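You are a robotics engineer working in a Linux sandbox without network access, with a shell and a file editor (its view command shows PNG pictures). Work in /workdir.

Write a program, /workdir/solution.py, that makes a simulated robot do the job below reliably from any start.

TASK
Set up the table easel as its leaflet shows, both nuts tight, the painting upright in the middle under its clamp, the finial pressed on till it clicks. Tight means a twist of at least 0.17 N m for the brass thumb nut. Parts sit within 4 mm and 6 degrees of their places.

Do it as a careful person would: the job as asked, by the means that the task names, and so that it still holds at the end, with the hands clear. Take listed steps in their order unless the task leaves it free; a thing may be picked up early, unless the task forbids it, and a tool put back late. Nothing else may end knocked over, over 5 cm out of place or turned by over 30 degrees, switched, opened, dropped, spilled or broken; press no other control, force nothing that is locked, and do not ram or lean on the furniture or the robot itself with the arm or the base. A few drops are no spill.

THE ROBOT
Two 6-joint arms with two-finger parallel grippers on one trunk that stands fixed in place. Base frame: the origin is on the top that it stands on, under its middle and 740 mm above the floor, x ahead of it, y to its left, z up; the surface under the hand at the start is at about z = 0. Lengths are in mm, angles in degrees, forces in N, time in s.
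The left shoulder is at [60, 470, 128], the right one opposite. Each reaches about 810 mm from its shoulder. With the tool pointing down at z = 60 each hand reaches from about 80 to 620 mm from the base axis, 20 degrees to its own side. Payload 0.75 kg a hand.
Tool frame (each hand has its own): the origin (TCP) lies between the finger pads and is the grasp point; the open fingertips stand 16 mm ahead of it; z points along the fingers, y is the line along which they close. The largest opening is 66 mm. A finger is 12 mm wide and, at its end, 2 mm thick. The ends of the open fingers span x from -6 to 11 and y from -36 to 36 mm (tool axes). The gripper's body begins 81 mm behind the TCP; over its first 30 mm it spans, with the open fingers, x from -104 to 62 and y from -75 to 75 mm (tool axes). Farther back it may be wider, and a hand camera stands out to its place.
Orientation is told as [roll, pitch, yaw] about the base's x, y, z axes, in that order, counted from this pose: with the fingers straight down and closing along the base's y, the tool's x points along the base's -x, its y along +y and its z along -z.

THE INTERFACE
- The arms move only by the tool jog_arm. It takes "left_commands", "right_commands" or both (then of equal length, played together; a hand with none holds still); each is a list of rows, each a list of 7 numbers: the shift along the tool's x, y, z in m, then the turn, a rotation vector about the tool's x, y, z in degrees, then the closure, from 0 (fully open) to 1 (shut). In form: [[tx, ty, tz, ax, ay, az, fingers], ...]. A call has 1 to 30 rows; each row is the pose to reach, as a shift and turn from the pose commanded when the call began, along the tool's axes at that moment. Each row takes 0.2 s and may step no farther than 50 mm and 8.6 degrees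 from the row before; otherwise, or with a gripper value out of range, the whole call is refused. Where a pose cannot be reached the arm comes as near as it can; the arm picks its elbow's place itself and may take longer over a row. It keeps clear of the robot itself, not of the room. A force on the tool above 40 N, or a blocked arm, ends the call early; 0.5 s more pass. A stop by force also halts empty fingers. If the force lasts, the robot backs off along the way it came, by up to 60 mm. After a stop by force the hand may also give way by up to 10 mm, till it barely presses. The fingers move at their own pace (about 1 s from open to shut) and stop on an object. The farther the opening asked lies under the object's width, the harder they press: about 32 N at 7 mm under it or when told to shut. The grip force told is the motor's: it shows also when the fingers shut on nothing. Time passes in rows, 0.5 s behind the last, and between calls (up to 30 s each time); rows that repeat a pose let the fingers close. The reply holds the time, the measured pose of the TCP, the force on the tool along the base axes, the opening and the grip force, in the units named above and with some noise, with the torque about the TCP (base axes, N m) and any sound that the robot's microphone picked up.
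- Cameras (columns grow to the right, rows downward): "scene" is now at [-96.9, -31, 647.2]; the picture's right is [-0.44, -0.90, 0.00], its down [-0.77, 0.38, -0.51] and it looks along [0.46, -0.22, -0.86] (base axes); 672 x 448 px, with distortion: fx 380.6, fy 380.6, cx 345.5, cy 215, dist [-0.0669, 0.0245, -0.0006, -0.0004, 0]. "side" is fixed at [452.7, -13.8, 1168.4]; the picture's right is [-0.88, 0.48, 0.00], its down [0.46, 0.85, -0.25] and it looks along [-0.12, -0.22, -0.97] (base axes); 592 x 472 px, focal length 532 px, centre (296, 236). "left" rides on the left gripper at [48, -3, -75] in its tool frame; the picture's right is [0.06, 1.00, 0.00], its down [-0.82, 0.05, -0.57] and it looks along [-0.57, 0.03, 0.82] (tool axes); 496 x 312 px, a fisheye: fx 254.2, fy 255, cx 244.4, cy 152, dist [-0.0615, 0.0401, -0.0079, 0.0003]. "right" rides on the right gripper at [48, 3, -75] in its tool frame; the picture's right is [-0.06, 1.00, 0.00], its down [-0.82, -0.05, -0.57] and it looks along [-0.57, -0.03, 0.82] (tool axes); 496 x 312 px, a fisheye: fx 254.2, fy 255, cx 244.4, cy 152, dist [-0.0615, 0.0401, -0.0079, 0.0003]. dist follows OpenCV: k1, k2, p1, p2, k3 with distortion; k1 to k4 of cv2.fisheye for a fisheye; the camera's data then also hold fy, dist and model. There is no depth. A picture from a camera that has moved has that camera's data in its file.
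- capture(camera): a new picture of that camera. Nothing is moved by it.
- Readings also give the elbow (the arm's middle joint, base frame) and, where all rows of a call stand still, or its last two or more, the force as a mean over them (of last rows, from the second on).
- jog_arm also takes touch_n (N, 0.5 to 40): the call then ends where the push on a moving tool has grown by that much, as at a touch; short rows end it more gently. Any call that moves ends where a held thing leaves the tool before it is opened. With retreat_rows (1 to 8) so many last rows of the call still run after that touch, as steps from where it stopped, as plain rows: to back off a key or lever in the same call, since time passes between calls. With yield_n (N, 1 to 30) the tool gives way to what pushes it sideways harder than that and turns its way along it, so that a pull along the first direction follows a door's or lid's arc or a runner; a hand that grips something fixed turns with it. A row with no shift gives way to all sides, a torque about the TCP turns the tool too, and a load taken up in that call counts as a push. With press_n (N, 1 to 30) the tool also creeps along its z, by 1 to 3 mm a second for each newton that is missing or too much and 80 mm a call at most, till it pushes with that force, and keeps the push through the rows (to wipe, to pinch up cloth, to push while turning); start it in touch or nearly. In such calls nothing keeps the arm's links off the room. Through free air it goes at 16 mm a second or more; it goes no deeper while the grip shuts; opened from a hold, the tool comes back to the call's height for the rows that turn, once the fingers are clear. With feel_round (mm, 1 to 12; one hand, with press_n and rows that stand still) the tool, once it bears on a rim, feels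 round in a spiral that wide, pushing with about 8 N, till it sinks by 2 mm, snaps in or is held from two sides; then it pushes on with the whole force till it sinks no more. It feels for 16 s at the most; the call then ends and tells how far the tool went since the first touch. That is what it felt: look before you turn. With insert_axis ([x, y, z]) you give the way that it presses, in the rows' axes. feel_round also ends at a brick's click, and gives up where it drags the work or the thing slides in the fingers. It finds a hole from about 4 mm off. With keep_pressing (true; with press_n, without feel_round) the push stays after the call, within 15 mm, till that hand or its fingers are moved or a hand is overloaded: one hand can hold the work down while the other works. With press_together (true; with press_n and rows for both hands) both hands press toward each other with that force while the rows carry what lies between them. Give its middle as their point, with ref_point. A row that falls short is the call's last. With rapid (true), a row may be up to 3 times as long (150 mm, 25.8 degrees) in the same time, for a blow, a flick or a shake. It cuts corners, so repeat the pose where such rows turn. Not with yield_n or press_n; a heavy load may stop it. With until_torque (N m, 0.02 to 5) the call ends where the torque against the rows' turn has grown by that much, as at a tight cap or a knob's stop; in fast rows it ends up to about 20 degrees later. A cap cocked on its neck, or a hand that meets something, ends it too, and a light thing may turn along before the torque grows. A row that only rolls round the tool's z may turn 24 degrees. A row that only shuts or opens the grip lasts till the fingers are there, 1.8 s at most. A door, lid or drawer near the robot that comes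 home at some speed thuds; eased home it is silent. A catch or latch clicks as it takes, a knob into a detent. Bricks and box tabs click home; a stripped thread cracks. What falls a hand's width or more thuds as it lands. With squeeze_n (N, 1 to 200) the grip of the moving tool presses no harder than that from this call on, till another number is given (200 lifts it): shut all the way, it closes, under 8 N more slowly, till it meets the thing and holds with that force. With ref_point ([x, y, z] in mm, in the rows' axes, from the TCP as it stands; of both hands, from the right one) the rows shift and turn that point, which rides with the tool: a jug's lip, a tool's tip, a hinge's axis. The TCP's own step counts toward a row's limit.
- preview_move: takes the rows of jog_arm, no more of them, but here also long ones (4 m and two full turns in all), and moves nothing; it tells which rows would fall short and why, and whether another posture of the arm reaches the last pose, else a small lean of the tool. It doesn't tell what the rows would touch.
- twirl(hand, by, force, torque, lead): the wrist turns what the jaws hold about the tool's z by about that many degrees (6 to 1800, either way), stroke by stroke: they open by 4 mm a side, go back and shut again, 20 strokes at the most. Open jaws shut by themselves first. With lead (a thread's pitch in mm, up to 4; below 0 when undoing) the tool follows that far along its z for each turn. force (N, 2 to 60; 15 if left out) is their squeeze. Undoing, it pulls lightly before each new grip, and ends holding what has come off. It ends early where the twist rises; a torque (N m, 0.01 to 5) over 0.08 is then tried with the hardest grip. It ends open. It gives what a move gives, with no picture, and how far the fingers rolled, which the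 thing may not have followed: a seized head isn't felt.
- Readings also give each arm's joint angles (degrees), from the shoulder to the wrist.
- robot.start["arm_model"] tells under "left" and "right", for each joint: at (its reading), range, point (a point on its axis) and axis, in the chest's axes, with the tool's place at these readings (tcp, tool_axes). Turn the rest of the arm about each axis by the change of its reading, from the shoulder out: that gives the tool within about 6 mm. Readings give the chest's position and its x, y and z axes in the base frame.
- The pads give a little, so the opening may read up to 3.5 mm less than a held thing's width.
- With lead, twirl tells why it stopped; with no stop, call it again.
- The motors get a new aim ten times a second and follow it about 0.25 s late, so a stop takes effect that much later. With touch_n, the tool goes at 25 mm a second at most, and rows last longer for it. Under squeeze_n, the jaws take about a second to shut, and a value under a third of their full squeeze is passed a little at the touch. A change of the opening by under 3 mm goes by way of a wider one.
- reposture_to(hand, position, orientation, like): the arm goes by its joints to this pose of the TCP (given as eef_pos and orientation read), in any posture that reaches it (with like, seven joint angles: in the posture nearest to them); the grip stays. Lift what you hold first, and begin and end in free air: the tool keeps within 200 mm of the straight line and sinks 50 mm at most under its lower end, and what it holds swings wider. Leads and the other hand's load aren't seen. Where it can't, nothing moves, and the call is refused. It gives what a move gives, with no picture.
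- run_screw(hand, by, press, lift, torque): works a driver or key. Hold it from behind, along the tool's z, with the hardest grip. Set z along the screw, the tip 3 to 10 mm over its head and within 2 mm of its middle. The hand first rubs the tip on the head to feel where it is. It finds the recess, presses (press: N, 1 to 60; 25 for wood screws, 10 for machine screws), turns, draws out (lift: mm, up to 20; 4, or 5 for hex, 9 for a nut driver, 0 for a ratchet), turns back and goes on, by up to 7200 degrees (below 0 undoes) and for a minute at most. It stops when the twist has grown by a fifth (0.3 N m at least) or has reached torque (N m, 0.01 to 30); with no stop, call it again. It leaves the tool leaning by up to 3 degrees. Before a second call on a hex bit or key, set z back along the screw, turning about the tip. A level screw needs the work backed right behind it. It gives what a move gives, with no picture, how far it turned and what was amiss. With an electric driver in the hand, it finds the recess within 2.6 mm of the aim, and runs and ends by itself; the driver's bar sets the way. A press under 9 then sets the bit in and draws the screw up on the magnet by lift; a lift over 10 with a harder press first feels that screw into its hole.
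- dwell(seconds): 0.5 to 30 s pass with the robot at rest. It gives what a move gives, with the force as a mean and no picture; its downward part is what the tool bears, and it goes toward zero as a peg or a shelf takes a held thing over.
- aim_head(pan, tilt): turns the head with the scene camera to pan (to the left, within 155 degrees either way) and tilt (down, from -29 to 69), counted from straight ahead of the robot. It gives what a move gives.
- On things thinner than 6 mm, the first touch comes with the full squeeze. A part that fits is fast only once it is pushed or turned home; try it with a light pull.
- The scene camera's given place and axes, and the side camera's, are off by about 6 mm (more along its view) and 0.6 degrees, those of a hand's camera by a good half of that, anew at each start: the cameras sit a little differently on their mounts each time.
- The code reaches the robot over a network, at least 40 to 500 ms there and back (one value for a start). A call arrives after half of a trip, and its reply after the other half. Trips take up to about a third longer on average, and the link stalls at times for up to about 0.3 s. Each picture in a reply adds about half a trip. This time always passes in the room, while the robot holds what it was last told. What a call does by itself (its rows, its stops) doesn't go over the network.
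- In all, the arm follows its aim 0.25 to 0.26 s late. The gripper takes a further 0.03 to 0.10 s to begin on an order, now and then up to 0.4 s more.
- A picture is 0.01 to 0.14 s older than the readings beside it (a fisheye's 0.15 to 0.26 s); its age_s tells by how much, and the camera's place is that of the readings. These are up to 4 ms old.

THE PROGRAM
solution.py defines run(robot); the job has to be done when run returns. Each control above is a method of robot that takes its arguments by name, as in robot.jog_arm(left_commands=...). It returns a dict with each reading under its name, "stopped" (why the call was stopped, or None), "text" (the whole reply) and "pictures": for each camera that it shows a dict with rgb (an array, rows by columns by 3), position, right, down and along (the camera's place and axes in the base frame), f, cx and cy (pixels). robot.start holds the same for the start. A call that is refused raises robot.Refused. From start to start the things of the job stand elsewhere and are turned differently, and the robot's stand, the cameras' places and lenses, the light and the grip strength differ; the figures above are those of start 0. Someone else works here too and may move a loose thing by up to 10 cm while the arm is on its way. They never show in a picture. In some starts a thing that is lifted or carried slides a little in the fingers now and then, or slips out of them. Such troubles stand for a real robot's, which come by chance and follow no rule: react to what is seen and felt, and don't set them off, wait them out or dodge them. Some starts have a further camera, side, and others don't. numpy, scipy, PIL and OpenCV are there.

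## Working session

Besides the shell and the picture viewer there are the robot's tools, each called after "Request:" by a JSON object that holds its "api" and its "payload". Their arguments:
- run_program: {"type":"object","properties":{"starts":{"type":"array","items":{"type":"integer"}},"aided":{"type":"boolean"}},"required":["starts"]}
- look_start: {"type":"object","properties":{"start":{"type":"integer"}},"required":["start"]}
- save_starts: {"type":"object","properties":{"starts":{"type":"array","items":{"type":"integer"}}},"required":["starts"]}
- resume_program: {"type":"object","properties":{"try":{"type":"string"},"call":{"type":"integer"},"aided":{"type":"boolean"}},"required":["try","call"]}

Start 0 reads:
t: 0.0
left_eef_pos: [395.6, 469.6, 205.0]
left_orientation: [0.1, 0.5, -0.3]
left_force: [0.2, -0.5, 0.3]
left_wrist_torque: [-0.02, 0.0, 0.02]
left_opening: 66.0
left_grasp_force: 0.0
left_joint angles: [0.1, -3.9, 0.0, 99.1, -0.1, 85.4, -0.2]
left_elbow: [100.9, 469.4, 432.7]
right_eef_pos: [324.4, -387.4, 306.1]
right_orientation: [-0.2, 0.4, 0.1]
right_force: [0.1, -0.5, 0.1]
right_wrist_torque: [-0.03, -0.01, -0.02]
right_opening: 66.1
right_grasp_force: 0.1
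right_joint angles: [17.4, -13.5, 0.0, 89.6, 0.0, 104.4, 17.3]
right_elbow: [50.6, -473.1, 432.4]
chest position: [0.2, 0.1, 128.0]
chest axes: [[1.0, 0.0, 0.0], [0.0, 1.0, 0.0], [0.0, 0.0, 1.0]]
head pan, tilt: [-26.2, 59.4]
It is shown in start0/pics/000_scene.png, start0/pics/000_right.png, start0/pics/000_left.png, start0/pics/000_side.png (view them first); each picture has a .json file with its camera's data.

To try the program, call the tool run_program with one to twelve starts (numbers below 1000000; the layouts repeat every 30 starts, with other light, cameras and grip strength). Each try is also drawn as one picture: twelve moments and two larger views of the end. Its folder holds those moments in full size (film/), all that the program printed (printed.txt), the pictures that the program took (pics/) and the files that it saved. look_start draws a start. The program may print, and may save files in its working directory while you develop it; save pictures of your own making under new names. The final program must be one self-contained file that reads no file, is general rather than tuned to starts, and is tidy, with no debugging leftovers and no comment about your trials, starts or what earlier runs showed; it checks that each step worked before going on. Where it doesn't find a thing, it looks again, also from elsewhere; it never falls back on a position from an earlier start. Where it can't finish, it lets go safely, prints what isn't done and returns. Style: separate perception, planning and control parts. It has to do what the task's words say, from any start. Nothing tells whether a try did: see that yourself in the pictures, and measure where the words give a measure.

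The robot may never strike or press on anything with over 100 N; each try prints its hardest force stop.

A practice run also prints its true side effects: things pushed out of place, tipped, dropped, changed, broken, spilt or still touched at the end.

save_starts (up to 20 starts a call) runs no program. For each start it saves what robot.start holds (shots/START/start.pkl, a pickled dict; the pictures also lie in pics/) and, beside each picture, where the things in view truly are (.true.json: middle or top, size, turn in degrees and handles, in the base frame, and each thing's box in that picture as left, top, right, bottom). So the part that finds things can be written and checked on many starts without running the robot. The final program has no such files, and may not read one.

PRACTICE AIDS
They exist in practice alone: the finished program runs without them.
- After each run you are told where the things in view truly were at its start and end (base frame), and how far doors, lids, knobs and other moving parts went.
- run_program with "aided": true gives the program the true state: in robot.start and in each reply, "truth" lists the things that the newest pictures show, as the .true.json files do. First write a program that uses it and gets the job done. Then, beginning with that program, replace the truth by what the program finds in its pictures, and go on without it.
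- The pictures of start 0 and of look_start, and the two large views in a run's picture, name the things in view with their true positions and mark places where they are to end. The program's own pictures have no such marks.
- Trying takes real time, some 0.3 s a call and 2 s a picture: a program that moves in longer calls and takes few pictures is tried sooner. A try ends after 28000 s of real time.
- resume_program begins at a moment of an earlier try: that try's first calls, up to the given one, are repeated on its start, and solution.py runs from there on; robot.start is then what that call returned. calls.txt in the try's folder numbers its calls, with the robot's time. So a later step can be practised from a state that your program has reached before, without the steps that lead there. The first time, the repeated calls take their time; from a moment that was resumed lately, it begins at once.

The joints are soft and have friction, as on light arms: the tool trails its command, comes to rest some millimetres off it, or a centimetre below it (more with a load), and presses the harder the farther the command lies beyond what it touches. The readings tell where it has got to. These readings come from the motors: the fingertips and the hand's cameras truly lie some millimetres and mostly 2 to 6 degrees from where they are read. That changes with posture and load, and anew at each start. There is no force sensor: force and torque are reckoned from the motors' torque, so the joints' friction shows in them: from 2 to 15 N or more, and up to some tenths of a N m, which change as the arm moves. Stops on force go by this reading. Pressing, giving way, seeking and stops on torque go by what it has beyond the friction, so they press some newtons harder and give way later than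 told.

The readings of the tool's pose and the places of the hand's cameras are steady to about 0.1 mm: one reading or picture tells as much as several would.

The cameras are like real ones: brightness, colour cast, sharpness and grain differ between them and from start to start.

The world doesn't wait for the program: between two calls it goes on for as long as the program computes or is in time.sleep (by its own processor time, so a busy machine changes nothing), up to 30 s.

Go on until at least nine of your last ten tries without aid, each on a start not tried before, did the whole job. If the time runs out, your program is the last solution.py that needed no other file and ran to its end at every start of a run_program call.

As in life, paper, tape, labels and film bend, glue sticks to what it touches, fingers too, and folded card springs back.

```bash
cd /workdir; ls -laR . | head -50; for f in start0/pics/*.json; do echo $f; cat $f; echo; done; nproc; python3 -c "import cv2, scipy, numpy; print(cv2.__version__, scipy.__version__, numpy.__version__)"; python3 --version
```

```text
.:
total 16
drwxr-xr-x  4 agent agent 4096 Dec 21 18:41 .
drwxr-xr-x 22 root  root  4096 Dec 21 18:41 ..
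drwxr-xr-x  2 agent agent 4096 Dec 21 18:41 pics
drwxr-xr-x  3 agent agent 4096 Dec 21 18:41 start0

./pics:
total 8
drwxr-xr-x 2 agent agent 4096 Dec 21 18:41 .
drwxr-xr-x 4 agent agent 4096 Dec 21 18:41 ..

./start0:
total 12
drwxr-xr-x 3 agent agent 4096 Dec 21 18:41 .
drwxr-xr-x 4 agent agent 4096 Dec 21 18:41 ..
drwxr-xr-x 2 agent agent 4096 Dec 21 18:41 pics

./start0/pics:
total 1236
drwxr-xr-x 2 agent agent   4096 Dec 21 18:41 .
drwxr-xr-x 3 agent agent   4096 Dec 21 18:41 ..
-rw-r--r-- 1 agent agent    272 Jan  1  1970 000_left.json
-rw-r--r-- 1 agent agent 220366 Jan  1  1970 000_left.png
-rw-r--r-- 1 agent agent    274 Jan  1  1970 000_right.json
-rw-r--r-- 1 agent agent 227919 Jan  1  1970 000_right.png
-rw-r--r-- 1 agent agent    276 Jan  1  1970 000_scene.json
-rw-r--r-- 1 agent agent 404086 Jan  1  1970 000_scene.png
-rw-r--r-- 1 agent agent    196 Jan  1  1970 000_side.json
-rw-r--r-- 1 agent agent 380997 Jan  1  1970 000_side.png
start0/pics/000_left.json
{"position": [349.2, 466.5, 280.1], "right": [-0.0572, 0.9984, 0.0017], "down": [0.8219, 0.0461, 0.5678], "along": [0.5668, 0.0339, -0.8232], "f": 254.2, "cx": 244.4, "cy": 152.0, "fy": 255.0, "dist": [-0.0615, 0.0401, -0.0079, 0.0003], "model": "fisheye", "age_s": 0.178}
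start0/pics/000_right.json
{"position": [276.1, -383.9, 380.0], "right": [0.0568, 0.9984, -0.0034], "down": [0.8208, -0.0447, 0.5694], "along": [0.5684, -0.0352, -0.822], "f": 254.2, "cx": 244.4, "cy": 152.0, "fy": 255.0, "dist": [-0.0615, 0.0401, -0.0079, 0.0003], "model": "fisheye", "age_s": 0.212}
start0/pics/000_scene.json
{"position": [-96.9, -31.0, 647.2], "right": [-0.4409, -0.8975, 0.0], "down": [-0.7726, 0.3796, -0.5089], "along": [0.4568, -0.2244, -0.8608], "f": 380.6, "cx": 345.5, "cy": 215.0, "fy": 380.6, "dist": [-0.0669, 0.0245, -0.0006, -0.0004, 0], "model": "radial", "age_s": 0.034}
start0/pics/000_side.json
{"position": [452.7, -13.8, 1168.4], "right": [-0.8777, 0.4793, 0.0], "down": [0.4636, 0.8489, -0.2538], "along": [-0.1216, -0.2227, -0.9673], "f": 531.9, "cx": 296.0, "cy": 236.0, "age_s": 0.026}
2
4.12.0 1.16.1 2.3.5
Python 3.13.15
```

View /workdir/start0/pics/000_scene.png

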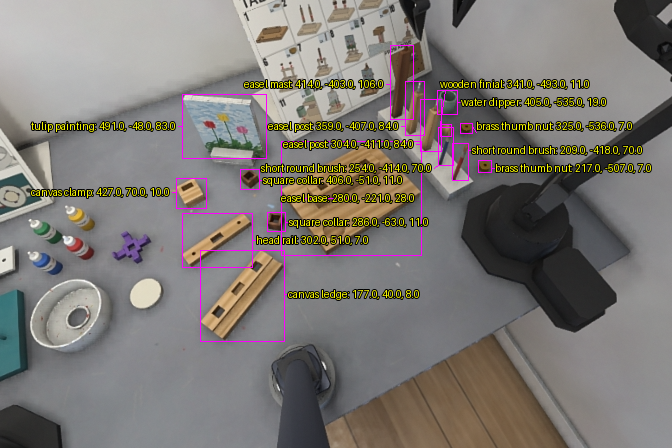

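View /workdir/start0/pics/000_right.png

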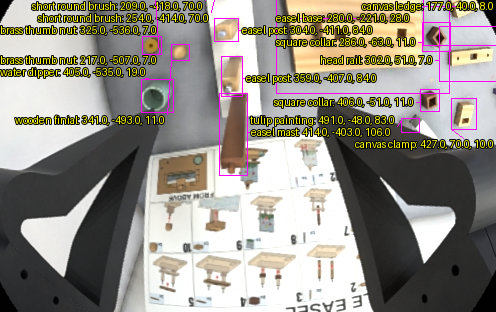

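View /workdir/start0/pics/000_left.png

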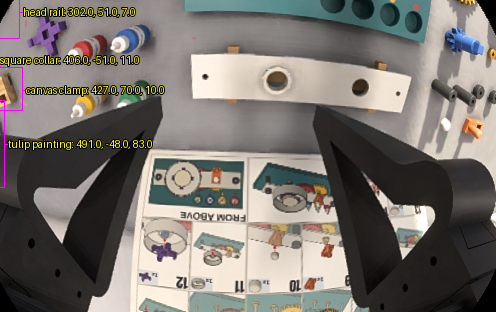

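View /workdir/start0/pics/000_side.png

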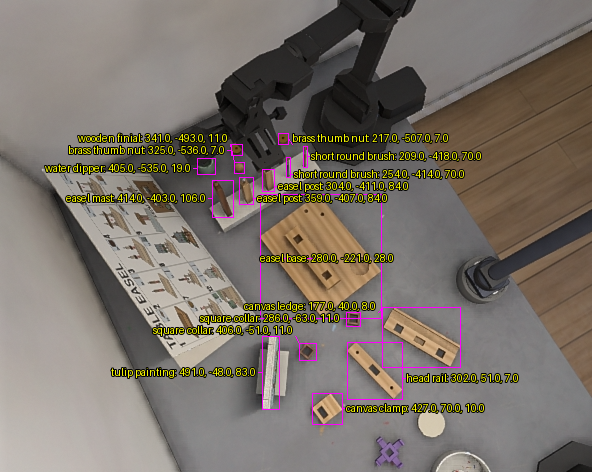

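Request:
{"api": "save_starts", "payload": {"starts": [0,1,2,3,4,5,6,7,8,9,10,11,12,13,14,15,16,17,18,19]}}

```text
shots/0: start.pkl, pics/000_scene.true.json, pics/000_right.true.json, pics/000_left.true.json, pics/000_side.true.json
shots/1: start.pkl, pics/000_scene.true.json, pics/000_right.true.json, pics/000_left.true.json, pics/000_side.true.json
shots/2: start.pkl, pics/000_scene.true.json, pics/000_right.true.json, pics/000_left.true.json, pics/000_side.true.json
shots/3: start.pkl, pics/000_scene.true.json, pics/000_right.true.json, pics/000_left.true.json, pics/000_side.true.json
shots/4: start.pkl, pics/000_scene.true.json, pics/000_right.true.json, pics/000_left.true.json, pics/000_side.true.json
shots/5: start.pkl, pics/000_scene.true.json, pics/000_right.true.json, pics/000_left.true.json, pics/000_side.true.json
shots/6: start.pkl, pics/000_scene.true.json, pics/000_right.true.json, pics/000_left.true.json, pics/000_side.true.json
shots/7: start.pkl, pics/000_scene.true.json, pics/000_right.true.json, pics/000_left.true.json, pics/000_side.true.json
shots/8: start.pkl, pics/000_scene.true.json, pics/000_right.true.json, pics/000_left.true.json, pics/000_side.true.json
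shots/9: start.pkl, pics/000_scene.true.json, pics/000_right.true.json, pics/000_left.true.json, pics/000_side.true.json
shots/10: start.pkl, pics/000_scene.true.json, pics/000_right.true.json, pics/000_left.true.json, pics/000_side.true.json
shots/11: start.pkl, pics/000_scene.true.json, pics/000_right.true.json, pics/000_left.true.json, pics/000_side.true.json
shots/12: start.pkl, pics/000_scene.true.json, pics/000_right.true.json, pics/000_left.true.json, pics/000_side.true.json
shots/13: start.pkl, pics/000_scene.true.json, pics/000_right.true.json, pics/000_left.true.json, pics/000_side.true.json
shots/14: start.pkl, pics/000_scene.true.json, pics/000_right.true.json, pics/000_left.true.json, pics/000_side.true.json
shots/15: start.pkl, pics/000_scene.true.json, pics/000_right.true.json, pics/000_left.true.json, pics/000_side.true.json
shots/16: start.pkl, pics/000_scene.true.json, pics/000_right.true.json, pics/000_left.true.json, pics/000_side.true.json
shots/17: start.pkl, pics/000_scene.true.json, pics/000_right.true.json, pics/000_left.true.json, pics/000_side.true.json
shots/18: start.pkl, pics/000_scene.true.json, pics/000_right.true.json, pics/000_left.true.json, pics/000_side.true.json
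shots/19: start.pkl, pics/000_scene.true.json, pics/000_right.true.json, pics/000_left.true.json, pics/000_side.true.json
```

Request:
{"api": "save_starts", "payload": {"starts": [20,21,22,23,24,25,26,27,28,29,30,31,32,33,34,35,36,37,38,39]}}

```text
shots/20: start.pkl, pics/000_scene.true.json, pics/000_right.true.json, pics/000_left.true.json, pics/000_side.true.json
shots/21: start.pkl, pics/000_scene.true.json, pics/000_right.true.json, pics/000_left.true.json, pics/000_side.true.json
shots/22: start.pkl, pics/000_scene.true.json, pics/000_right.true.json, pics/000_left.true.json, pics/000_side.true.json
shots/23: start.pkl, pics/000_scene.true.json, pics/000_right.true.json, pics/000_left.true.json, pics/000_side.true.json
shots/24: start.pkl, pics/000_scene.true.json, pics/000_right.true.json, pics/000_left.true.json, pics/000_side.true.json
shots/25: start.pkl, pics/000_scene.true.json, pics/000_right.true.json, pics/000_left.true.json, pics/000_side.true.json
shots/26: start.pkl, pics/000_scene.true.json, pics/000_right.true.json, pics/000_left.true.json, pics/000_side.true.json
shots/27: start.pkl, pics/000_scene.true.json, pics/000_right.true.json, pics/000_left.true.json, pics/000_side.true.json
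shots/28: start.pkl, pics/000_scene.true.json, pics/000_right.true.json, pics/000_left.true.json, pics/000_side.true.json
shots/29: start.pkl, pics/000_scene.true.json, pics/000_right.true.json, pics/000_left.true.json, pics/000_side.true.json
shots/30: start.pkl, pics/000_scene.true.json, pics/000_right.true.json, pics/000_left.true.json, pics/000_side.true.json
shots/31: start.pkl, pics/000_scene.true.json, pics/000_right.true.json, pics/000_left.true.json, pics/000_side.true.json
shots/32: start.pkl, pics/000_scene.true.json, pics/000_right.true.json, pics/000_left.true.json, pics/000_side.true.json
shots/33: start.pkl, pics/000_scene.true.json, pics/000_right.true.json, pics/000_left.true.json, pics/000_side.true.json
shots/34: start.pkl, pics/000_scene.true.json, pics/000_right.true.json, pics/000_left.true.json, pics/000_side.true.json
shots/35: start.pkl, pics/000_scene.true.json, pics/000_right.true.json, pics/000_left.true.json, pics/000_side.true.json
shots/36: start.pkl, pics/000_scene.true.json, pics/000_right.true.json, pics/000_left.true.json, pics/000_side.true.json
shots/37: start.pkl, pics/000_scene.true.json, pics/000_right.true.json, pics/000_left.true.json, pics/000_side.true.json
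shots/38: start.pkl, pics/000_scene.true.json, pics/000_right.true.json, pics/000_left.true.json, pics/000_side.true.json
shots/39: start.pkl, pics/000_scene.true.json, pics/000_right.true.json, pics/000_left.true.json, pics/000_side.true.json
```

```bash
cd /workdir; ls -R shots/0; cat shots/0/pics/000_scene.true.json; echo; python3 -c "
import pickle
s=pickle.load(open('shots/0/start.pkl','rb'))
for k,v in s.items():
    if k=='pictures':
        for c,p in v.items(): print(c,{a:(b if a!='rgb' else b.shape) for a,b in p.items()})
    else: print(k,':',v)
"
```

```text
shots/0:
pics
start.pkl

shots/0/pics:
000_left.json
000_left.png
000_left.true.json
000_right.json
000_right.png
000_right.true.json
000_scene.json
000_scene.png
000_scene.true.json
000_side.json
000_side.png
000_side.true.json
{"time_s": 0.0, "things": [{"name": "easel base", "centre": [280.0, -221.0, 28.0], "size": [224.0, 165.0, 55.0], "yaw": -81.0, "tilt": 0, "foot_top_z": [0.0, 55.0], "box": [281, 141, 421, 255]}, {"name": "easel post", "centre": [304.0, -411.0, 84.0], "size": [16.0, 16.0, 155.0], "yaw": -86.0, "tilt": 0, "foot_top_z": [6.0, 161.0], "box": [420, 99, 441, 151]}, {"name": "square collar", "centre": [406.0, -51.0, 11.0], "size": [26.0, 26.0, 22.0], "yaw": -67.0, "tilt": 0, "foot_top_z": [0.0, 22.0], "box": [240, 169, 259, 189]}, {"name": "easel post", "centre": [359.0, -407.0, 84.0], "size": [16.0, 16.0, 155.0], "yaw": -86.0, "tilt": 0, "foot_top_z": [6.0, 161.0], "box": [405, 81, 424, 135]}, {"name": "square collar", "centre": [286.0, -63.0, 11.0], "size": [26.0, 26.0, 22.0], "yaw": -126.0, "tilt": 0, "foot_top_z": [0.0, 22.0], "box": [267, 212, 285, 231]}, {"name": "canvas ledge", "centre": [177.0, 40.0, 8.0], "size": [160.0, 50.0, 16.0], "yaw": -60.0, "tilt": 0, "foot_top_z": [0.0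, 16.0], "box": [200, 250, 284, 341]}, {"name": "head rail", "centre": [302.0, 51.0, 7.0], "size": [136.0, 27.0, 14.0], "yaw": -75.0, "tilt": 0, "foot_top_z": [0.0, 14.0], "box": [182, 213, 252, 267]}, {"name": "easel mast", "centre": [414.0, -403.0, 106.0], "size": [22.0, 12.0, 200.0], "yaw": -86.0, "tilt": 0, "foot_top_z": [6.0, 206.0], "box": [390, 45, 413, 119]}, {"name": "tulip painting", "centre": [491.0, -48.0, 83.0], "size": [130.0, 14.0, 150.0], "yaw": -124.0, "tilt": 0, "foot_top_z": [8.0, 158.0], "box": [182, 94, 266, 158]}, {"name": "canvas clamp", "centre": [427.0, 70.0, 10.0], "size": [40.0, 49.0, 20.0], "yaw": -82.0, "tilt": 0, "foot_top_z": [0.0, 20.0], "box": [176, 178, 206, 208]}, {"name": "water dipper", "centre": [405.0, -535.0, 19.0], "size": [40.0, 40.0, 38.0], "yaw": -84.0, "tilt": 0, "foot_top_z": [0.0, 39.0], "box": [437, 90, 457, 114]}, {"name": "short round brush", "centre": [209.0, -418.0, 70.0], "size": [8.0, 8.0, 128.0], "yaw": -86.0, "tilt": 0, "foot_top_z": [6.0, 134.0], "box": [452, 143, 468, 180]}, {"name": "short round brush", "centre": [254.0, -414.0, 70.0], "size": [8.0, 8.0, 128.0], "yaw": -86.0, "tilt": 0, "foot_top_z": [6.0, 134.0], "box": [438, 127, 453, 165]}, {"name": "brass thumb nut", "centre": [325.0, -536.0, 7.0], "size": [24.0, 24.0, 14.0], "yaw": 5.0, "tilt": 0, "foot_top_z": [0.0, 14.0], "box": [460, 123, 472, 133]}, {"name": "brass thumb nut", "centre": [217.0, -507.0, 7.0], "size": [24.0, 24.0, 14.0], "yaw": -15.0, "tilt": 0, "foot_top_z": [0.0, 14.0], "box": [478, 160, 491, 172]}, {"name": "wooden finial", "centre": [341.0, -493.0, 11.0], "size": [22.0, 22.0, 21.0], "yaw": 0.0, "tilt": 0, "foot_top_z": [0.0, 21.0], "box": [440, 124, 451, 136]}]}
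stopped : None
text : t: 0.0
left_eef_pos: [395.6, 469.6, 205.0]
left_orientation: [0.1, 0.5, -0.3]
left_force: [0.2, -0.5, 0.3]
left_wrist_torque: [-0.02, 0.0, 0.02]
left_opening: 66.0
left_grasp_force: 0.0
left_joint angles: [0.1, -3.9, 0.0, 99.1, -0.1, 85.4, -0.2]
left_elbow: [100.9, 469.4, 432.7]
right_eef_pos: [324.4, -387.4, 306.1]
right_orientation: [-0.2, 0.4, 0.1]
right_force: [0.1, -0.5, 0.1]
right_wrist_torque: [-0.03, -0.01, -0.02]
right_opening: 66.1
right_grasp_force: 0.1
right_joint angles: [17.4, -13.5, 0.0, 89.6, 0.0, 104.4, 17.3]
right_elbow: [50.6, -473.1, 432.4]
chest position: [0.2, 0.1, 128.0]
chest axes: [[1.0, 0.0, 0.0], [0.0, 1.0, 0.0], [0.0, 0.0, 1.0]]
head pan, tilt: [-26.2, 59.4]
t : 0.0
left_eef_pos : [395.6, 469.6, 205.0]
left_orientation : [0.1, 0.5, -0.3]
left_force : [0.2, -0.5, 0.3]
left_wrist_torque : [-0.02, 0.0, 0.02]
left_opening : 66.0
left_grasp_force : 0.0
left_joint angles : [0.1, -3.9, 0.0, 99.1, -0.1, 85.4, -0.2]
left_elbow : [100.9, 469.4, 432.7]
right_eef_pos : [324.4, -387.4, 306.1]
right_orientation : [-0.2, 0.4, 0.1]
right_force : [0.1, -0.5, 0.1]
right_wrist_torque : [-0.03, -0.01, -0.02]
right_opening : 66.1
right_grasp_force : 0.1
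right_joint angles : [17.4, -13.5, 0.0, 89.6, 0.0, 104.4, 17.3]
right_elbow : [50.6, -473.1, 432.4]
chest position : [0.2, 0.1, 128.0]
chest axes : [[1.0, 0.0, 0.0], [0.0, 1.0, 0.0], [0.0, 0.0, 1.0]]
head pan, tilt : [-26.2, 59.4]
scene {'position': array([-96.9, -31. , 647.2]), 'right': array([-0.4409, -0.8975,  0.    ]), 'down': array([-0.7726,  0.3796, -0.5089]), 'along': array([ 0.4568, -0.2244, -0.8608]), 'f': 380.6, 'cx': 345.5, 'cy': 215.0, 'fy': 380.6, 'dist': array([-0.0669,  0.0245, -0.0006, -0.0004,  0.    ]), 'model': 'radial', 'age_s': 0.034, 'rgb': (448, 672, 3)}
right {'position': array([ 276.1, -383.9,  380. ]), 'right': array([ 0.0568,  0.9984, -0.0034]), 'down': array([ 0.8208, -0.0447,  0.5694]), 'along': array([ 0.5684, -0.0352, -0.822 ]), 'f': 254.2, 'cx': 244.4, 'cy': 152.0, 'fy': 255.0, 'dist': array([-0.0615,  0.0401, -0.0079,  0.0003]), 'model': 'fisheye', 'age_s': 0.212, 'rgb': (312, 496, 3)}
left {'position': array([349.2, 466.5, 280.1]), 'right': array([-0.0572,  0.9984,  0.0017]), 'down': array([0.8219, 0.0461, 0.5678]), 'along': array([ 0.5668,  0.0339, -0.8232]), 'f': 254.2, 'cx': 244.4, 'cy': 152.0, 'fy': 255.0, 'dist': array([-0.0615,  0.0401, -0.0079,  0.0003]), 'model': 'fisheye', 'age_s': 0.178, 'rgb': (312, 496, 3)}
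side {'position': array([ 452.7,  -13.8, 1168.4]), 'right': array([-0.8777,  0.4793,  0.    ]), 'down': array([ 0.4636,  0.8489, -0.2538]), 'along': array([-0.1216, -0.2227, -0.9673]), 'f': 531.9, 'cx': 296.0, 'cy': 236.0, 'age_s': 0.026, 'rgb': (472, 592, 3)}
arm_model : {'left': {'at': [0.12, -3.92, 0.0, 99.07, -0.11, 85.43, -0.17], 'range': [[-175.0, 175.0], [-104.0, 70.0], [0.0, 0.0], [2.0, 178.0], [-175.0, 175.0], [-105.0, 126.0], [-175.0, 175.0]], 'point': [[60.0, 470.0, -48.0], [60.0, 470.0, 0.0], [60.0, 470.0, 0.0], [98.9, 469.9, 303.4], [298.1, 469.5, 285.5], [397.7, 469.3, 276.5], [396.6, 469.5, 171.8]], 'axis': [[0.0, 0.0, -1.0], [0.0022, 1.0, 0.0], [0.0, 0.0, 0.0], [0.0022, 1.0, 0.0], [-0.996, 0.0022, 0.0897], [0.0023, 1.0, 0.0019], [0.0101, -0.0019, 0.9999]], 'slides': [False, False, False, False, False, False, False], 'tcp': [395.7, 469.7, 76.8], 'tool_axes': [[-0.9999, 0.0045, 0.0093], [0.0046, 1.0, 0.0019], [-0.0093, 0.0019, -1.0]]}, 'right': {'at': [17.41, -13.54, 0.0, 89.59, -0.01, 104.43, 17.3], 'range': [[-175.0, 175.0], [-104.0, 70.0], [0.0, 0.0], [2.0, 178.0], [-175.0, 175.0], [-105.0, 126.0], [-175.0, 175.0]], 'point': [[60.0, -470.0, -48.0], [60.0, -470.0, 0.0], [60.0, -470.0, 0.0], [48.2, -473.7, 305.6], [233.4, -415.6, 353.8], [326.0, -386.6, 377.9], [325.2, -386.9, 273.2]], 'axis': [[0.0, 0.0, 1.0], [-0.2992, 0.9542, 0.0], [0.0, 0.0, 0.0], [-0.2992, 0.9542, 0.0], [0.9261, 0.2904, 0.241], [-0.2992, 0.9542, -0.0002], [-0.008, -0.0027, -1.0]], 'slides': [False, False, False, False, False, False, False], 'tcp': [324.5, -387.1, 178.2], 'tool_axes': [[-1.0, -0.0011, 0.0072], [-0.0011, 1.0, -0.0027], [-0.0072, -0.0027, -1.0]]}}
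```

```bash
cd /workdir; mkdir -p dev v; cat > dev/tab.py <<'E'
import json,glob,pickle,os
for s in range(40):
    st=pickle.load(open(f'shots/{s}/start.pkl','rb'))
    T={}
    for f in glob.glob(f'shots/{s}/pics/*.true.json'):
        for t in json.load(open(f))['things']:
            T[(t['name'],tuple(t['centre']))]=t
    print('==',s,list(st['pictures']),st['head pan, tilt'],st['pictures']['scene']['position'],st['pictures']['scene']['f'],st['left_eef_pos'],st['right_eef_pos'],st['chest position'])
    if s<30:
      for k in sorted(T):
        t=T[k]; print('   ',t['name'],t['centre'],t['size'],t['yaw'],t['tilt'])
E
python3 dev/tab.py | head -120; python3 dev/tab.py | grep ==
```

```text
== 0 ['scene', 'right', 'left', 'side'] [-26.2, 59.4] [-96.9 -31.  647.2] 380.6 [395.6, 469.6, 205.0] [324.4, -387.4, 306.1] [0.2, 0.1, 128.0]
    brass thumb nut [217.0, -507.0, 7.0] [24.0, 24.0, 14.0] -15.0 0
    brass thumb nut [325.0, -536.0, 7.0] [24.0, 24.0, 14.0] 5.0 0
    canvas clamp [427.0, 70.0, 10.0] [40.0, 49.0, 20.0] -82.0 0
    canvas ledge [177.0, 40.0, 8.0] [160.0, 50.0, 16.0] -60.0 0
    easel base [280.0, -221.0, 28.0] [224.0, 165.0, 55.0] -81.0 0
    easel mast [414.0, -403.0, 106.0] [22.0, 12.0, 200.0] -86.0 0
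    easel post [304.0, -411.0, 84.0] [16.0, 16.0, 155.0] -86.0 0
    easel post [359.0, -407.0, 84.0] [16.0, 16.0, 155.0] -86.0 0
    head rail [302.0, 51.0, 7.0] [136.0, 27.0, 14.0] -75.0 0
    short round brush [209.0, -418.0, 70.0] [8.0, 8.0, 128.0] -86.0 0
    short round brush [254.0, -414.0, 70.0] [8.0, 8.0, 128.0] -86.0 0
    square collar [286.0, -63.0, 11.0] [26.0, 26.0, 22.0] -126.0 0
    square collar [406.0, -51.0, 11.0] [26.0, 26.0, 22.0] -67.0 0
    tulip painting [491.0, -48.0, 83.0] [130.0, 14.0, 150.0] -124.0 0
    water dipper [405.0, -535.0, 19.0] [40.0, 40.0, 38.0] -84.0 0
    wooden finial [341.0, -493.0, 11.0] [22.0, 22.0, 21.0] 0.0 0
== 1 ['scene', 'right', 'left', 'side'] [-34.6, 51.5] [-94.9 -45.  657.5] 316.7 [396.7, 470.7, 273.2] [372.5, -418.7, 277.9] [-0.0, -0.1, 127.9]
    brass thumb nut [175.0, -471.0, 7.0] [24.0, 24.0, 14.0] 9.0 0
    brass thumb nut [294.0, -526.0, 7.0] [24.0, 24.0, 14.0] -27.0 0
    canvas clamp [376.0, 73.0, 10.0] [40.0, 49.0, 20.0] -113.0 0
    canvas ledge [181.0, 13.0, 8.0] [160.0, 50.0, 16.0] -99.0 0
    easel base [242.0, -230.0, 28.0] [224.0, 165.0, 55.0] -90.0 0
    easel mast [445.0, -399.0, 106.0] [22.0, 12.0, 200.0] -84.0 0
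    easel post [336.0, -410.0, 84.0] [16.0, 16.0, 155.0] -84.0 0
    easel post [390.0, -405.0, 84.0] [16.0, 16.0, 155.0] -84.0 0
    head rail [308.0, 8.0, 7.0] [136.0, 27.0, 14.0] -89.0 0
    short round brush [241.0, -420.0, 70.0] [8.0, 8.0, 128.0] -84.0 0
    short round brush [286.0, -415.0, 70.0] [8.0, 8.0, 128.0] -84.0 0
    square collar [375.0, -31.0, 11.0] [26.0, 26.0, 22.0] -89.0 0
    square collar [392.0, -129.0, 11.0] [26.0, 26.0, 22.0] -105.0 0
    tulip painting [454.0, -27.0, 83.0] [130.0, 14.0, 150.0] -107.0 0
    water dipper [398.0, -504.0, 19.0] [40.0, 40.0, 38.0] -84.0 0
    wooden finial [348.0, -482.0, 11.0] [22.0, 22.0, 21.0] 0.0 0
== 2 ['scene', 'right', 'left', 'side'] [-14.0, 61.4] [-94.2 -16.4 644.9] 294.3 [396.1, 469.8, 243.6] [290.4, -419.5, 247.8] [0.1, 0.1, 128.0]
    brass thumb nut [216.0, -469.0, 7.0] [24.0, 24.0, 14.0] -22.0 0
    brass thumb nut [279.0, -510.0, 7.0] [24.0, 24.0, 14.0] 2.0 0
    canvas clamp [363.0, 103.0, 10.0] [40.0, 49.0, 20.0] -79.0 0
    canvas ledge [162.0, 0.0, 8.0] [160.0, 50.0, 16.0] -109.0 0
    easel base [261.0, -224.0, 28.0] [224.0, 165.0, 55.0] -84.0 0
    easel mast [448.0, -395.0, 106.0] [22.0, 12.0, 200.0] -89.0 0
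    easel post [338.0, -398.0, 84.0] [16.0, 16.0, 155.0] -89.0 0
    easel post [393.0, -397.0, 84.0] [16.0, 16.0, 155.0] -89.0 0
    head rail [275.0, 50.0, 7.0] [136.0, 27.0, 14.0] -83.0 0
    short round brush [243.0, -400.0, 70.0] [8.0, 8.0, 128.0] -89.0 0
    short round brush [288.0, -399.0, 70.0] [8.0, 8.0, 128.0] -89.0 0
    square collar [303.0, -51.0, 11.0] [26.0, 26.0, 22.0] -103.0 0
    square collar [351.0, -59.0, 11.0] [26.0, 26.0, 22.0] -111.0 0
    tulip painting [453.0, -41.0, 83.0] [130.0, 14.0, 150.0] -78.0 0
    water dipper [496.0, -494.0, 19.0] [40.0, 40.0, 38.0] -119.0 0
    wooden finial [386.0, -476.0, 11.0] [22.0, 22.0, 21.0] 21.0 0
== 3 ['scene', 'right', 'left', 'side'] [-26.0, 59.4] [-96.8 -30.9 647.3] 294.4 [396.1, 470.3, 204.4] [211.7, -283.8, 309.0] [-0.0, -0.1, 128.0]
    brass thumb nut [188.0, -509.0, 7.0] [24.0, 24.0, 14.0] 6.0 0
    brass thumb nut [285.0, -499.0, 7.0] [24.0, 24.0, 14.0] -9.0 0
    canvas clamp [387.0, 66.0, 10.0] [40.0, 49.0, 20.0] -91.0 0
    canvas ledge [155.0, 23.0, 8.0] [160.0, 50.0, 16.0] -56.0 0
    easel base [321.0, -217.0, 28.0] [224.0, 165.0, 55.0] -80.0 0
    easel mast [410.0, -407.0, 106.0] [22.0, 12.0, 200.0] -88.0 0
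    easel post [300.0, -411.0, 84.0] [16.0, 16.0, 155.0] -88.0 0
    easel post [355.0, -409.0, 84.0] [16.0, 16.0, 155.0] -88.0 0
    head rail [276.0, 12.0, 7.0] [136.0, 27.0, 14.0] -109.0 0
    short round brush [205.0, -414.0, 70.0] [8.0, 8.0, 128.0] -88.0 0
    short round brush [250.0, -412.0, 70.0] [8.0, 8.0, 128.0] -88.0 0
    square collar [342.0, -40.0, 11.0] [26.0, 26.0, 22.0] -98.0 0
    square collar [411.0, -38.0, 11.0] [26.0, 26.0, 22.0] -66.0 0
    tulip painting [492.0, -15.0, 83.0] [130.0, 14.0, 150.0] -105.0 0
    water dipper [433.0, -531.0, 19.0] [40.0, 40.0, 38.0] -87.0 0
    wooden finial [346.0, -484.0, 11.0] [22.0, 22.0, 21.0] -14.0 0
== 4 ['scene', 'right', 'left', 'side'] [-21.5, 52.1] [-86.8 -28.8 656.7] 276.4 [396.6, 469.8, 289.6] [237.6, -262.4, 294.7] [0.1, 0.1, 127.8]
    brass thumb nut [148.0, -346.0, 7.0] [24.0, 24.0, 14.0] 31.0 0
    brass thumb nut [284.0, -521.0, 7.0] [24.0, 24.0, 14.0] 4.0 0
    canvas clamp [392.0, 115.0, 10.0] [40.0, 49.0, 20.0] -111.0 0
    canvas ledge [117.0, -40.0, 8.0] [160.0, 50.0, 16.0] -78.0 0
    easel base [297.0, -220.0, 28.0] [224.0, 165.0, 55.0] -80.0 0
    easel mast [435.0, -419.0, 106.0] [22.0, 12.0, 200.0] -92.0 0
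    easel post [325.0, -415.0, 84.0] [16.0, 16.0, 155.0] -92.0 0
    easel post [380.0, -417.0, 84.0] [16.0, 16.0, 155.0] -92.0 0
    head rail [316.0, 19.0, 7.0] [136.0, 27.0, 14.0] -100.0 0
    short round brush [230.0, -411.0, 70.0] [8.0, 8.0, 128.0] -92.0 0
    short round brush [275.0, -413.0, 70.0] [8.0, 8.0, 128.0] -92.0 0
    square collar [380.0, 22.0, 11.0] [26.0, 26.0, 22.0] -56.0 0
    square collar [439.0, -135.0, 11.0] [26.0, 26.0, 22.0] -114.0 0
    tulip painting [512.0, 2.0, 83.0] [130.0, 14.0, 150.0] -111.0 0
    water dipper [451.0, -490.0, 19.0] [40.0, 40.0, 38.0] -74.0 0
    wooden finial [359.0, -487.0, 11.0] [22.0, 22.0, 21.0] -27.0 0
== 5 ['scene', 'right', 'left', 'side'] [-27.6, 56.0] [-94.1 -34.5 651.6] 379.2 [395.5, 469.7, 204.4] [283.6, -382.7, 334.7] [-0.1, 0.1, 128.0]
    brass thumb nut [181.0, -477.0, 7.0] [24.0, 24.0, 14.0] 7.0 0
    brass thumb nut [232.0, -492.0, 7.0] [24.0, 24.0, 14.0] -14.0 0
    canvas clamp [379.0, 107.0, 10.0] [40.0, 49.0, 20.0] -99.0 0
    canvas ledge [164.0, 32.0, 8.0] [160.0, 50.0, 16.0] -100.0 0
    easel base [249.0, -228.0, 28.0] [224.0, 165.0, 55.0] -84.0 0
    easel mast [431.0, -416.0, 106.0] [22.0, 12.0, 200.0] -93.0 0
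    easel post [321.0, -411.0, 84.0] [16.0, 16.0, 155.0] -93.0 0
    easel post [376.0, -414.0, 84.0] [16.0, 16.0, 155.0] -93.0 0
    head rail [277.0, 11.0, 7.0] [136.0, 27.0, 14.0] -105.0 0
    short round brush [227.0, -407.0, 70.0] [8.0, 8.0, 128.0] -93.0 0
    short round brush [272.0, -409.0, 70.0] [8.0, 8.0, 128.0] -93.0 0
    square collar [355.0, -51.0, 11.0] [26.0, 26.0, 22.0] -87.0 0
    square collar [371.0, 11.0, 11.0] [26.0, 26.0, 22.0] -80.0 0
    tulip painting [455.0, -15.0, 83.0] [130.0, 14.0, 150.0] -102.0 0
    water dipper [319.0, -545.0, 19.0] [40.0, 40.0, 38.0] -116.0 0
    wooden finial [275.0, -489.0, 11.0] [22.0, 22.0, 21.0] -3.0 0
== 6 ['scene', 'right', 'left', 'side'] [-16.2, 49.5] [-81.9 -22.7 660.4] 299.7 [396.2, 470.8, 247.7] [381.2, -434.2, 251.8] [-0.0, 0.0, 128.0]
    brass thumb nut [181.0, -491.0, 7.0] [24.0, 24.0, 14.0] -21.0 0
    brass thumb nut [248.0, -509.0, 7.0] [24.0, 24.0, 14.0] -23.0 0
    canvas clamp [409.0, 86.0, 10.0] [40.0, 49.0, 20.0] -95.0 0
    canvas ledge [152.0, -118.0, 8.0] [160.0, 50.0, 16.0] -71.0 0
    easel base [310.0, -233.0, 28.0] [224.0, 165.0, 55.0] -92.0 0
    easel mast [454.0, -418.0, 106.0] [22.0, 12.0, 200.0] -89.0 0
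    easel post [344.0, -419.0, 84.0] [16.0, 16.0, 155.0] -89.0 0
    easel post [399.0, -418.0, 84.0] [16.0, 16.0, 155.0] -89.0 0
    head rail [295.0, 34.0, 7.0] [136.0, 27.0, 14.0] -106.0 0
    short round brush [249.0, -420.0, 70.0] [8.0, 8.0, 128.0] -89.0 0
    short round brush [294.0, -419.0, 70.0] [8.0, 8.0, 128.0] -89.0 0
    square collar [257.0, -65.0, 11.0] [26.0, 26.0, 22.0] -82.0 0
    square collar [399.0, -76.0, 11.0] [26.0, 26.0, 22.0] -115.0 0
    tulip painting [467.0, -15.0, 83.0] [130.0, 14.0, 150.0] -85.0 0
    water dipper [406.0, -526.0, 19.0] [40.0, 40.0, 38.0] -57.0 0
    wooden finial [338.0, -526.0, 11.0] [22.0, 22.0, 21.0] 7.0 0
== 7 ['scene', 'right', 'left', 'side'] [-25.5, 53.6] [-90.5 -33.2 654.7] 287.3 [395.6, 471.0, 204.2] [301.8, -325.0, 344.3] [-0.1, -0.1, 128.1]
== 0 ['scene', 'right', 'left', 'side'] [-26.2, 59.4] [-96.9 -31.  647.2] 380.6 [395.6, 469.6, 205.0] [324.4, -387.4, 306.1] [0.2, 0.1, 128.0]
== 1 ['scene', 'right', 'left', 'side'] [-34.6, 51.5] [-94.9 -45.  657.5] 316.7 [396.7, 470.7, 273.2] [372.5, -418.7, 277.9] [-0.0, -0.1, 127.9]
== 2 ['scene', 'right', 'left', 'side'] [-14.0, 61.4] [-94.2 -16.4 644.9] 294.3 [396.1, 469.8, 243.6] [290.4, -419.5, 247.8] [0.1, 0.1, 128.0]
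== 3 ['scene', 'right', 'left', 'side'] [-26.0, 59.4] [-96.8 -30.9 647.3] 294.4 [396.1, 470.3, 204.4] [211.7, -283.8, 309.0] [-0.0, -0.1, 128.0]
== 4 ['scene', 'right', 'left', 'side'] [-21.5, 52.1] [-86.8 -28.8 656.7] 276.4 [396.6, 469.8, 289.6] [237.6, -262.4, 294.7] [0.1, 0.1, 127.8]
== 5 ['scene', 'right', 'left', 'side'] [-27.6, 56.0] [-94.1 -34.5 651.6] 379.2 [395.5, 469.7, 204.4] [283.6, -382.7, 334.7] [-0.1, 0.1, 128.0]
== 6 ['scene', 'right', 'left', 'side'] [-16.2, 49.5] [-81.9 -22.7 660.4] 299.7 [396.2, 470.8, 247.7] [381.2, -434.2, 251.8] [-0.0, 0.0, 128.0]
== 7 ['scene', 'right', 'left', 'side'] [-25.5, 53.6] [-90.5 -33.2 654.7] 287.3 [395.6, 471.0, 204.2] [301.8, -325.0, 344.3] [-0.1, -0.1, 128.1]
== 8 ['scene', 'right', 'left', 'side'] [-11.2, 61.6] [-93.7 -13.1 644.6] 290.6 [290.1, -2.2, 219.0] [269.4, -320.4, 338.8] [0.1, -0.0, 127.9]
== 9 ['scene', 'right', 'left', 'side'] [-23.5, 55.9] [-91.8 -29.6 651.6] 289.0 [396.0, 469.8, 204.7] [395.7, -469.9, 204.2] [-0.1, 0.1, 128.0]
== 10 ['scene', 'right', 'left', 'side'] [-19.1, 52.7] [-86.4 -25.5 655.9] 297.3 [396.0, 469.7, 205.2] [396.0, -469.6, 204.4] [-0.0, -0.0, 127.9]
== 11 ['scene', 'right', 'left', 'side'] [-26.8, 55.2] [-92.8 -33.9 652.5] 309.2 [396.2, 469.6, 204.8] [358.1, -371.9, 307.9] [0.0, 0.0, 128.1]
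== 12 ['scene', 'right', 'left', 'side'] [-30.8, 58.6] [-98.8 -36.5 648.1] 322.8 [290.4, -2.4, 219.2] [322.5, -345.7, 280.8] [-0.0, -0.1, 128.0]
== 13 ['scene', 'right', 'left', 'side'] [-10.4, 60.8] [-92.5 -12.3 645.5] 276.6 [395.9, 470.3, 205.0] [338.0, -421.2, 312.9] [-0.1, -0.0, 128.1]
== 14 ['scene', 'right', 'left', 'side'] [-20.9, 54.4] [-88.9 -27.1 653.5] 320.0 [396.8, 469.8, 282.6] [302.9, -419.1, 286.9] [0.0, 0.1, 128.0]
== 15 ['scene', 'right', 'left', 'side'] [-29.4, 56.9] [-96.1 -36.  650.3] 329.1 [396.1, 469.7, 248.4] [273.2, -356.0, 252.9] [0.0, -0.2, 128.0]
== 16 ['scene', 'right', 'left', 'side'] [-27.2, 52.1] [-90.1 -35.9 656.6] 281.6 [396.9, 469.7, 264.4] [304.5, -464.5, 269.4] [-0.2, 0.0, 127.9]
== 17 ['scene', 'right', 'left', 'side'] [-19.7, 64.0] [-99.3 -21.7 641.8] 334.1 [395.9, 470.6, 205.3] [395.8, -470.2, 204.6] [-0.2, 0.2, 128.1]
== 18 ['scene', 'right', 'left', 'side'] [-15.1, 56.7] [-89.  -19.1 650.6] 369.6 [395.6, 469.4, 204.2] [289.2, -302.9, 352.6] [-0.1, 0.0, 128.1]
== 19 ['scene', 'right', 'left', 'side'] [-23.0, 49.7] [-85.4 -31.7 660.1] 325.6 [396.5, 470.9, 269.5] [271.8, -368.5, 274.7] [0.0, -0.0, 127.9]
== 20 ['scene', 'right', 'left', 'side'] [-28.4, 62.0] [-101.   -31.9  644.1] 288.1 [290.1, -5.3, 218.7] [374.3, -419.7, 296.9] [-0.0, -0.2, 128.0]
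== 21 ['scene', 'right', 'left', 'side'] [-25.5, 57.6] [-94.6 -31.2 649.5] 335.2 [396.0, 470.8, 204.3] [276.1, -314.2, 337.9] [0.0, 0.2, 128.1]
== 22 ['scene', 'right', 'left', 'side'] [-15.4, 49.7] [-81.9 -21.5 660. ] 290.0 [396.0, 469.5, 250.1] [389.1, -447.3, 255.7] [0.1, -0.1, 128.0]
== 23 ['scene', 'right', 'left', 'side'] [-22.6, 58.4] [-93.9 -27.5 648.5] 382.6 [396.0, 469.9, 203.7] [395.6, -470.8, 204.1] [-0.1, 0.1, 128.0]
== 24 ['scene', 'right', 'left', 'side'] [-21.0, 51.6] [-86.1 -28.4 657.4] 346.1 [395.8, 471.1, 204.6] [395.6, -470.6, 204.3] [0.1, -0.1, 128.2]
== 25 ['scene', 'right', 'left', 'side'] [-26.3, 56.0] [-93.3 -33.  651.6] 328.3 [395.9, 469.7, 204.1] [331.6, -458.1, 309.8] [-0.2, 0.1, 128.2]
== 26 ['scene', 'right', 'left', 'side'] [-16.0, 49.2] [-81.5 -22.4 660.8] 356.0 [395.6, 470.5, 204.3] [302.3, -410.2, 329.8] [0.1, 0.1, 128.0]
== 27 ['scene', 'right', 'left', 'side'] [-28.9, 52.2] [-87.7 -40.  651.1] 274.5 [395.8, 470.4, 204.8] [288.2, -303.2, 346.9] [0.2, -0.2, 128.1]
== 28 ['scene', 'right', 'left', 'side'] [-25.0, 52.4] [-89.1 -33.1 656.3] 322.5 [395.9, 469.8, 204.9] [271.9, -318.5, 343.0] [0.0, 0.1, 128.1]
== 29 ['scene', 'right', 'left', 'side'] [-22.9, 53.4] [-88.9 -30.  655. ] 316.0 [395.9, 469.6, 204.5] [395.8, -470.4, 204.4] [0.1, 0.0, 128.1]
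== 30 ['scene', 'right', 'left', 'side'] [-31.0, 54.3] [-94.7 -39.2 653.7] 354.4 [395.7, 469.8, 204.6] [324.6, -359.0, 336.9] [-0.0, -0.2, 127.9]
== 31 ['scene', 'right', 'left', 'side'] [-26.5, 53.8] [-91.3 -34.3 654.4] 334.1 [395.5, 470.6, 204.1] [297.5, -427.5, 353.8] [-0.0, 0.0, 127.8]
== 32 ['scene', 'right', 'left', 'side'] [-7.5, 60.8] [-92.   -9.  645.5] 285.7 [396.1, 469.6, 257.5] [318.8, -354.4, 261.8] [-0.1, 0.0, 128.0]
== 33 ['scene', 'right', 'left', 'side'] [-33.4, 59.6] [-101.4  -38.5  647. ] 329.5 [396.0, 470.2, 217.7] [221.3, -277.7, 222.9] [-0.0, -0.0, 127.9]
== 34 ['scene', 'right', 'left', 'side'] [-10.2, 58.0] [-89.1 -12.8 648.9] 364.2 [290.1, -5.9, 220.1] [279.6, -311.5, 311.0] [0.1, -0.0, 128.0]
== 35 ['scene', 'right', 'left', 'side'] [-33.9, 57.5] [-99.8 -40.6 649.6] 297.8 [396.5, 469.6, 289.3] [361.1, -465.7, 294.4] [0.1, 0.0, 128.0]
== 36 ['scene', 'right', 'left', 'side'] [-15.4, 59.5] [-92.3 -18.6 647.1] 286.7 [396.5, 470.8, 263.1] [332.6, -471.0, 267.5] [-0.1, -0.1, 127.9]
== 37 ['scene', 'right', 'left', 'side'] [-28.3, 56.2] [-94.8 -35.1 651.1] 306.2 [396.7, 470.8, 273.4] [383.2, -437.1, 278.1] [-0.1, -0.1, 127.9]
== 38 ['scene', 'right', 'left', 'side'] [-15.3, 56.4] [-88.7 -19.5 651. ] 316.2 [395.2, 469.7, 204.5] [348.3, -439.3, 331.6] [0.1, 0.1, 128.0]
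== 39 ['scene', 'right', 'left', 'side'] [-33.7, 49.2] [-92.1 -45.3 660.8] 282.3 [396.2, 469.6, 205.1] [395.6, -469.7, 203.8] [-0.1, 0.1, 127.9]Traceback (most recent call last):
  File "/workdir/dev/tab.py", line 11, in <module>
    t=T[k]; print('   ',t['name'],t['centre'],t['size'],t['yaw'],t['tilt'])
            ~~~~~^^^^^^^^^^^^^^^^^^^^^^^^^^^^^^^^^^^^^^^^^^^^^^^^^^^^^^^^^^
BrokenPipeError: [Errno 32] Broken pipe
```

```bash
cd /workdir; python3 -c "
import pickle,cv2,numpy as np
for g in range(5):
    ims=[]
    for s in range(g*6,g*6+6):
        st=pickle.load(open(f'shots/{s}/start.pkl','rb'))
        im=st['pictures']['scene']['rgb'][:,:,::-1].copy()
        cv2.putText(im,str(s),(5,25),0,0.9,(0,0,255),2)
        ims.append(im)
    cv2.imwrite(f'v/sc{g}.png',np.vstack([np.hstack(ims[:3]),np.hstack(ims[3:])]))
"
```

```text
(no output)
```

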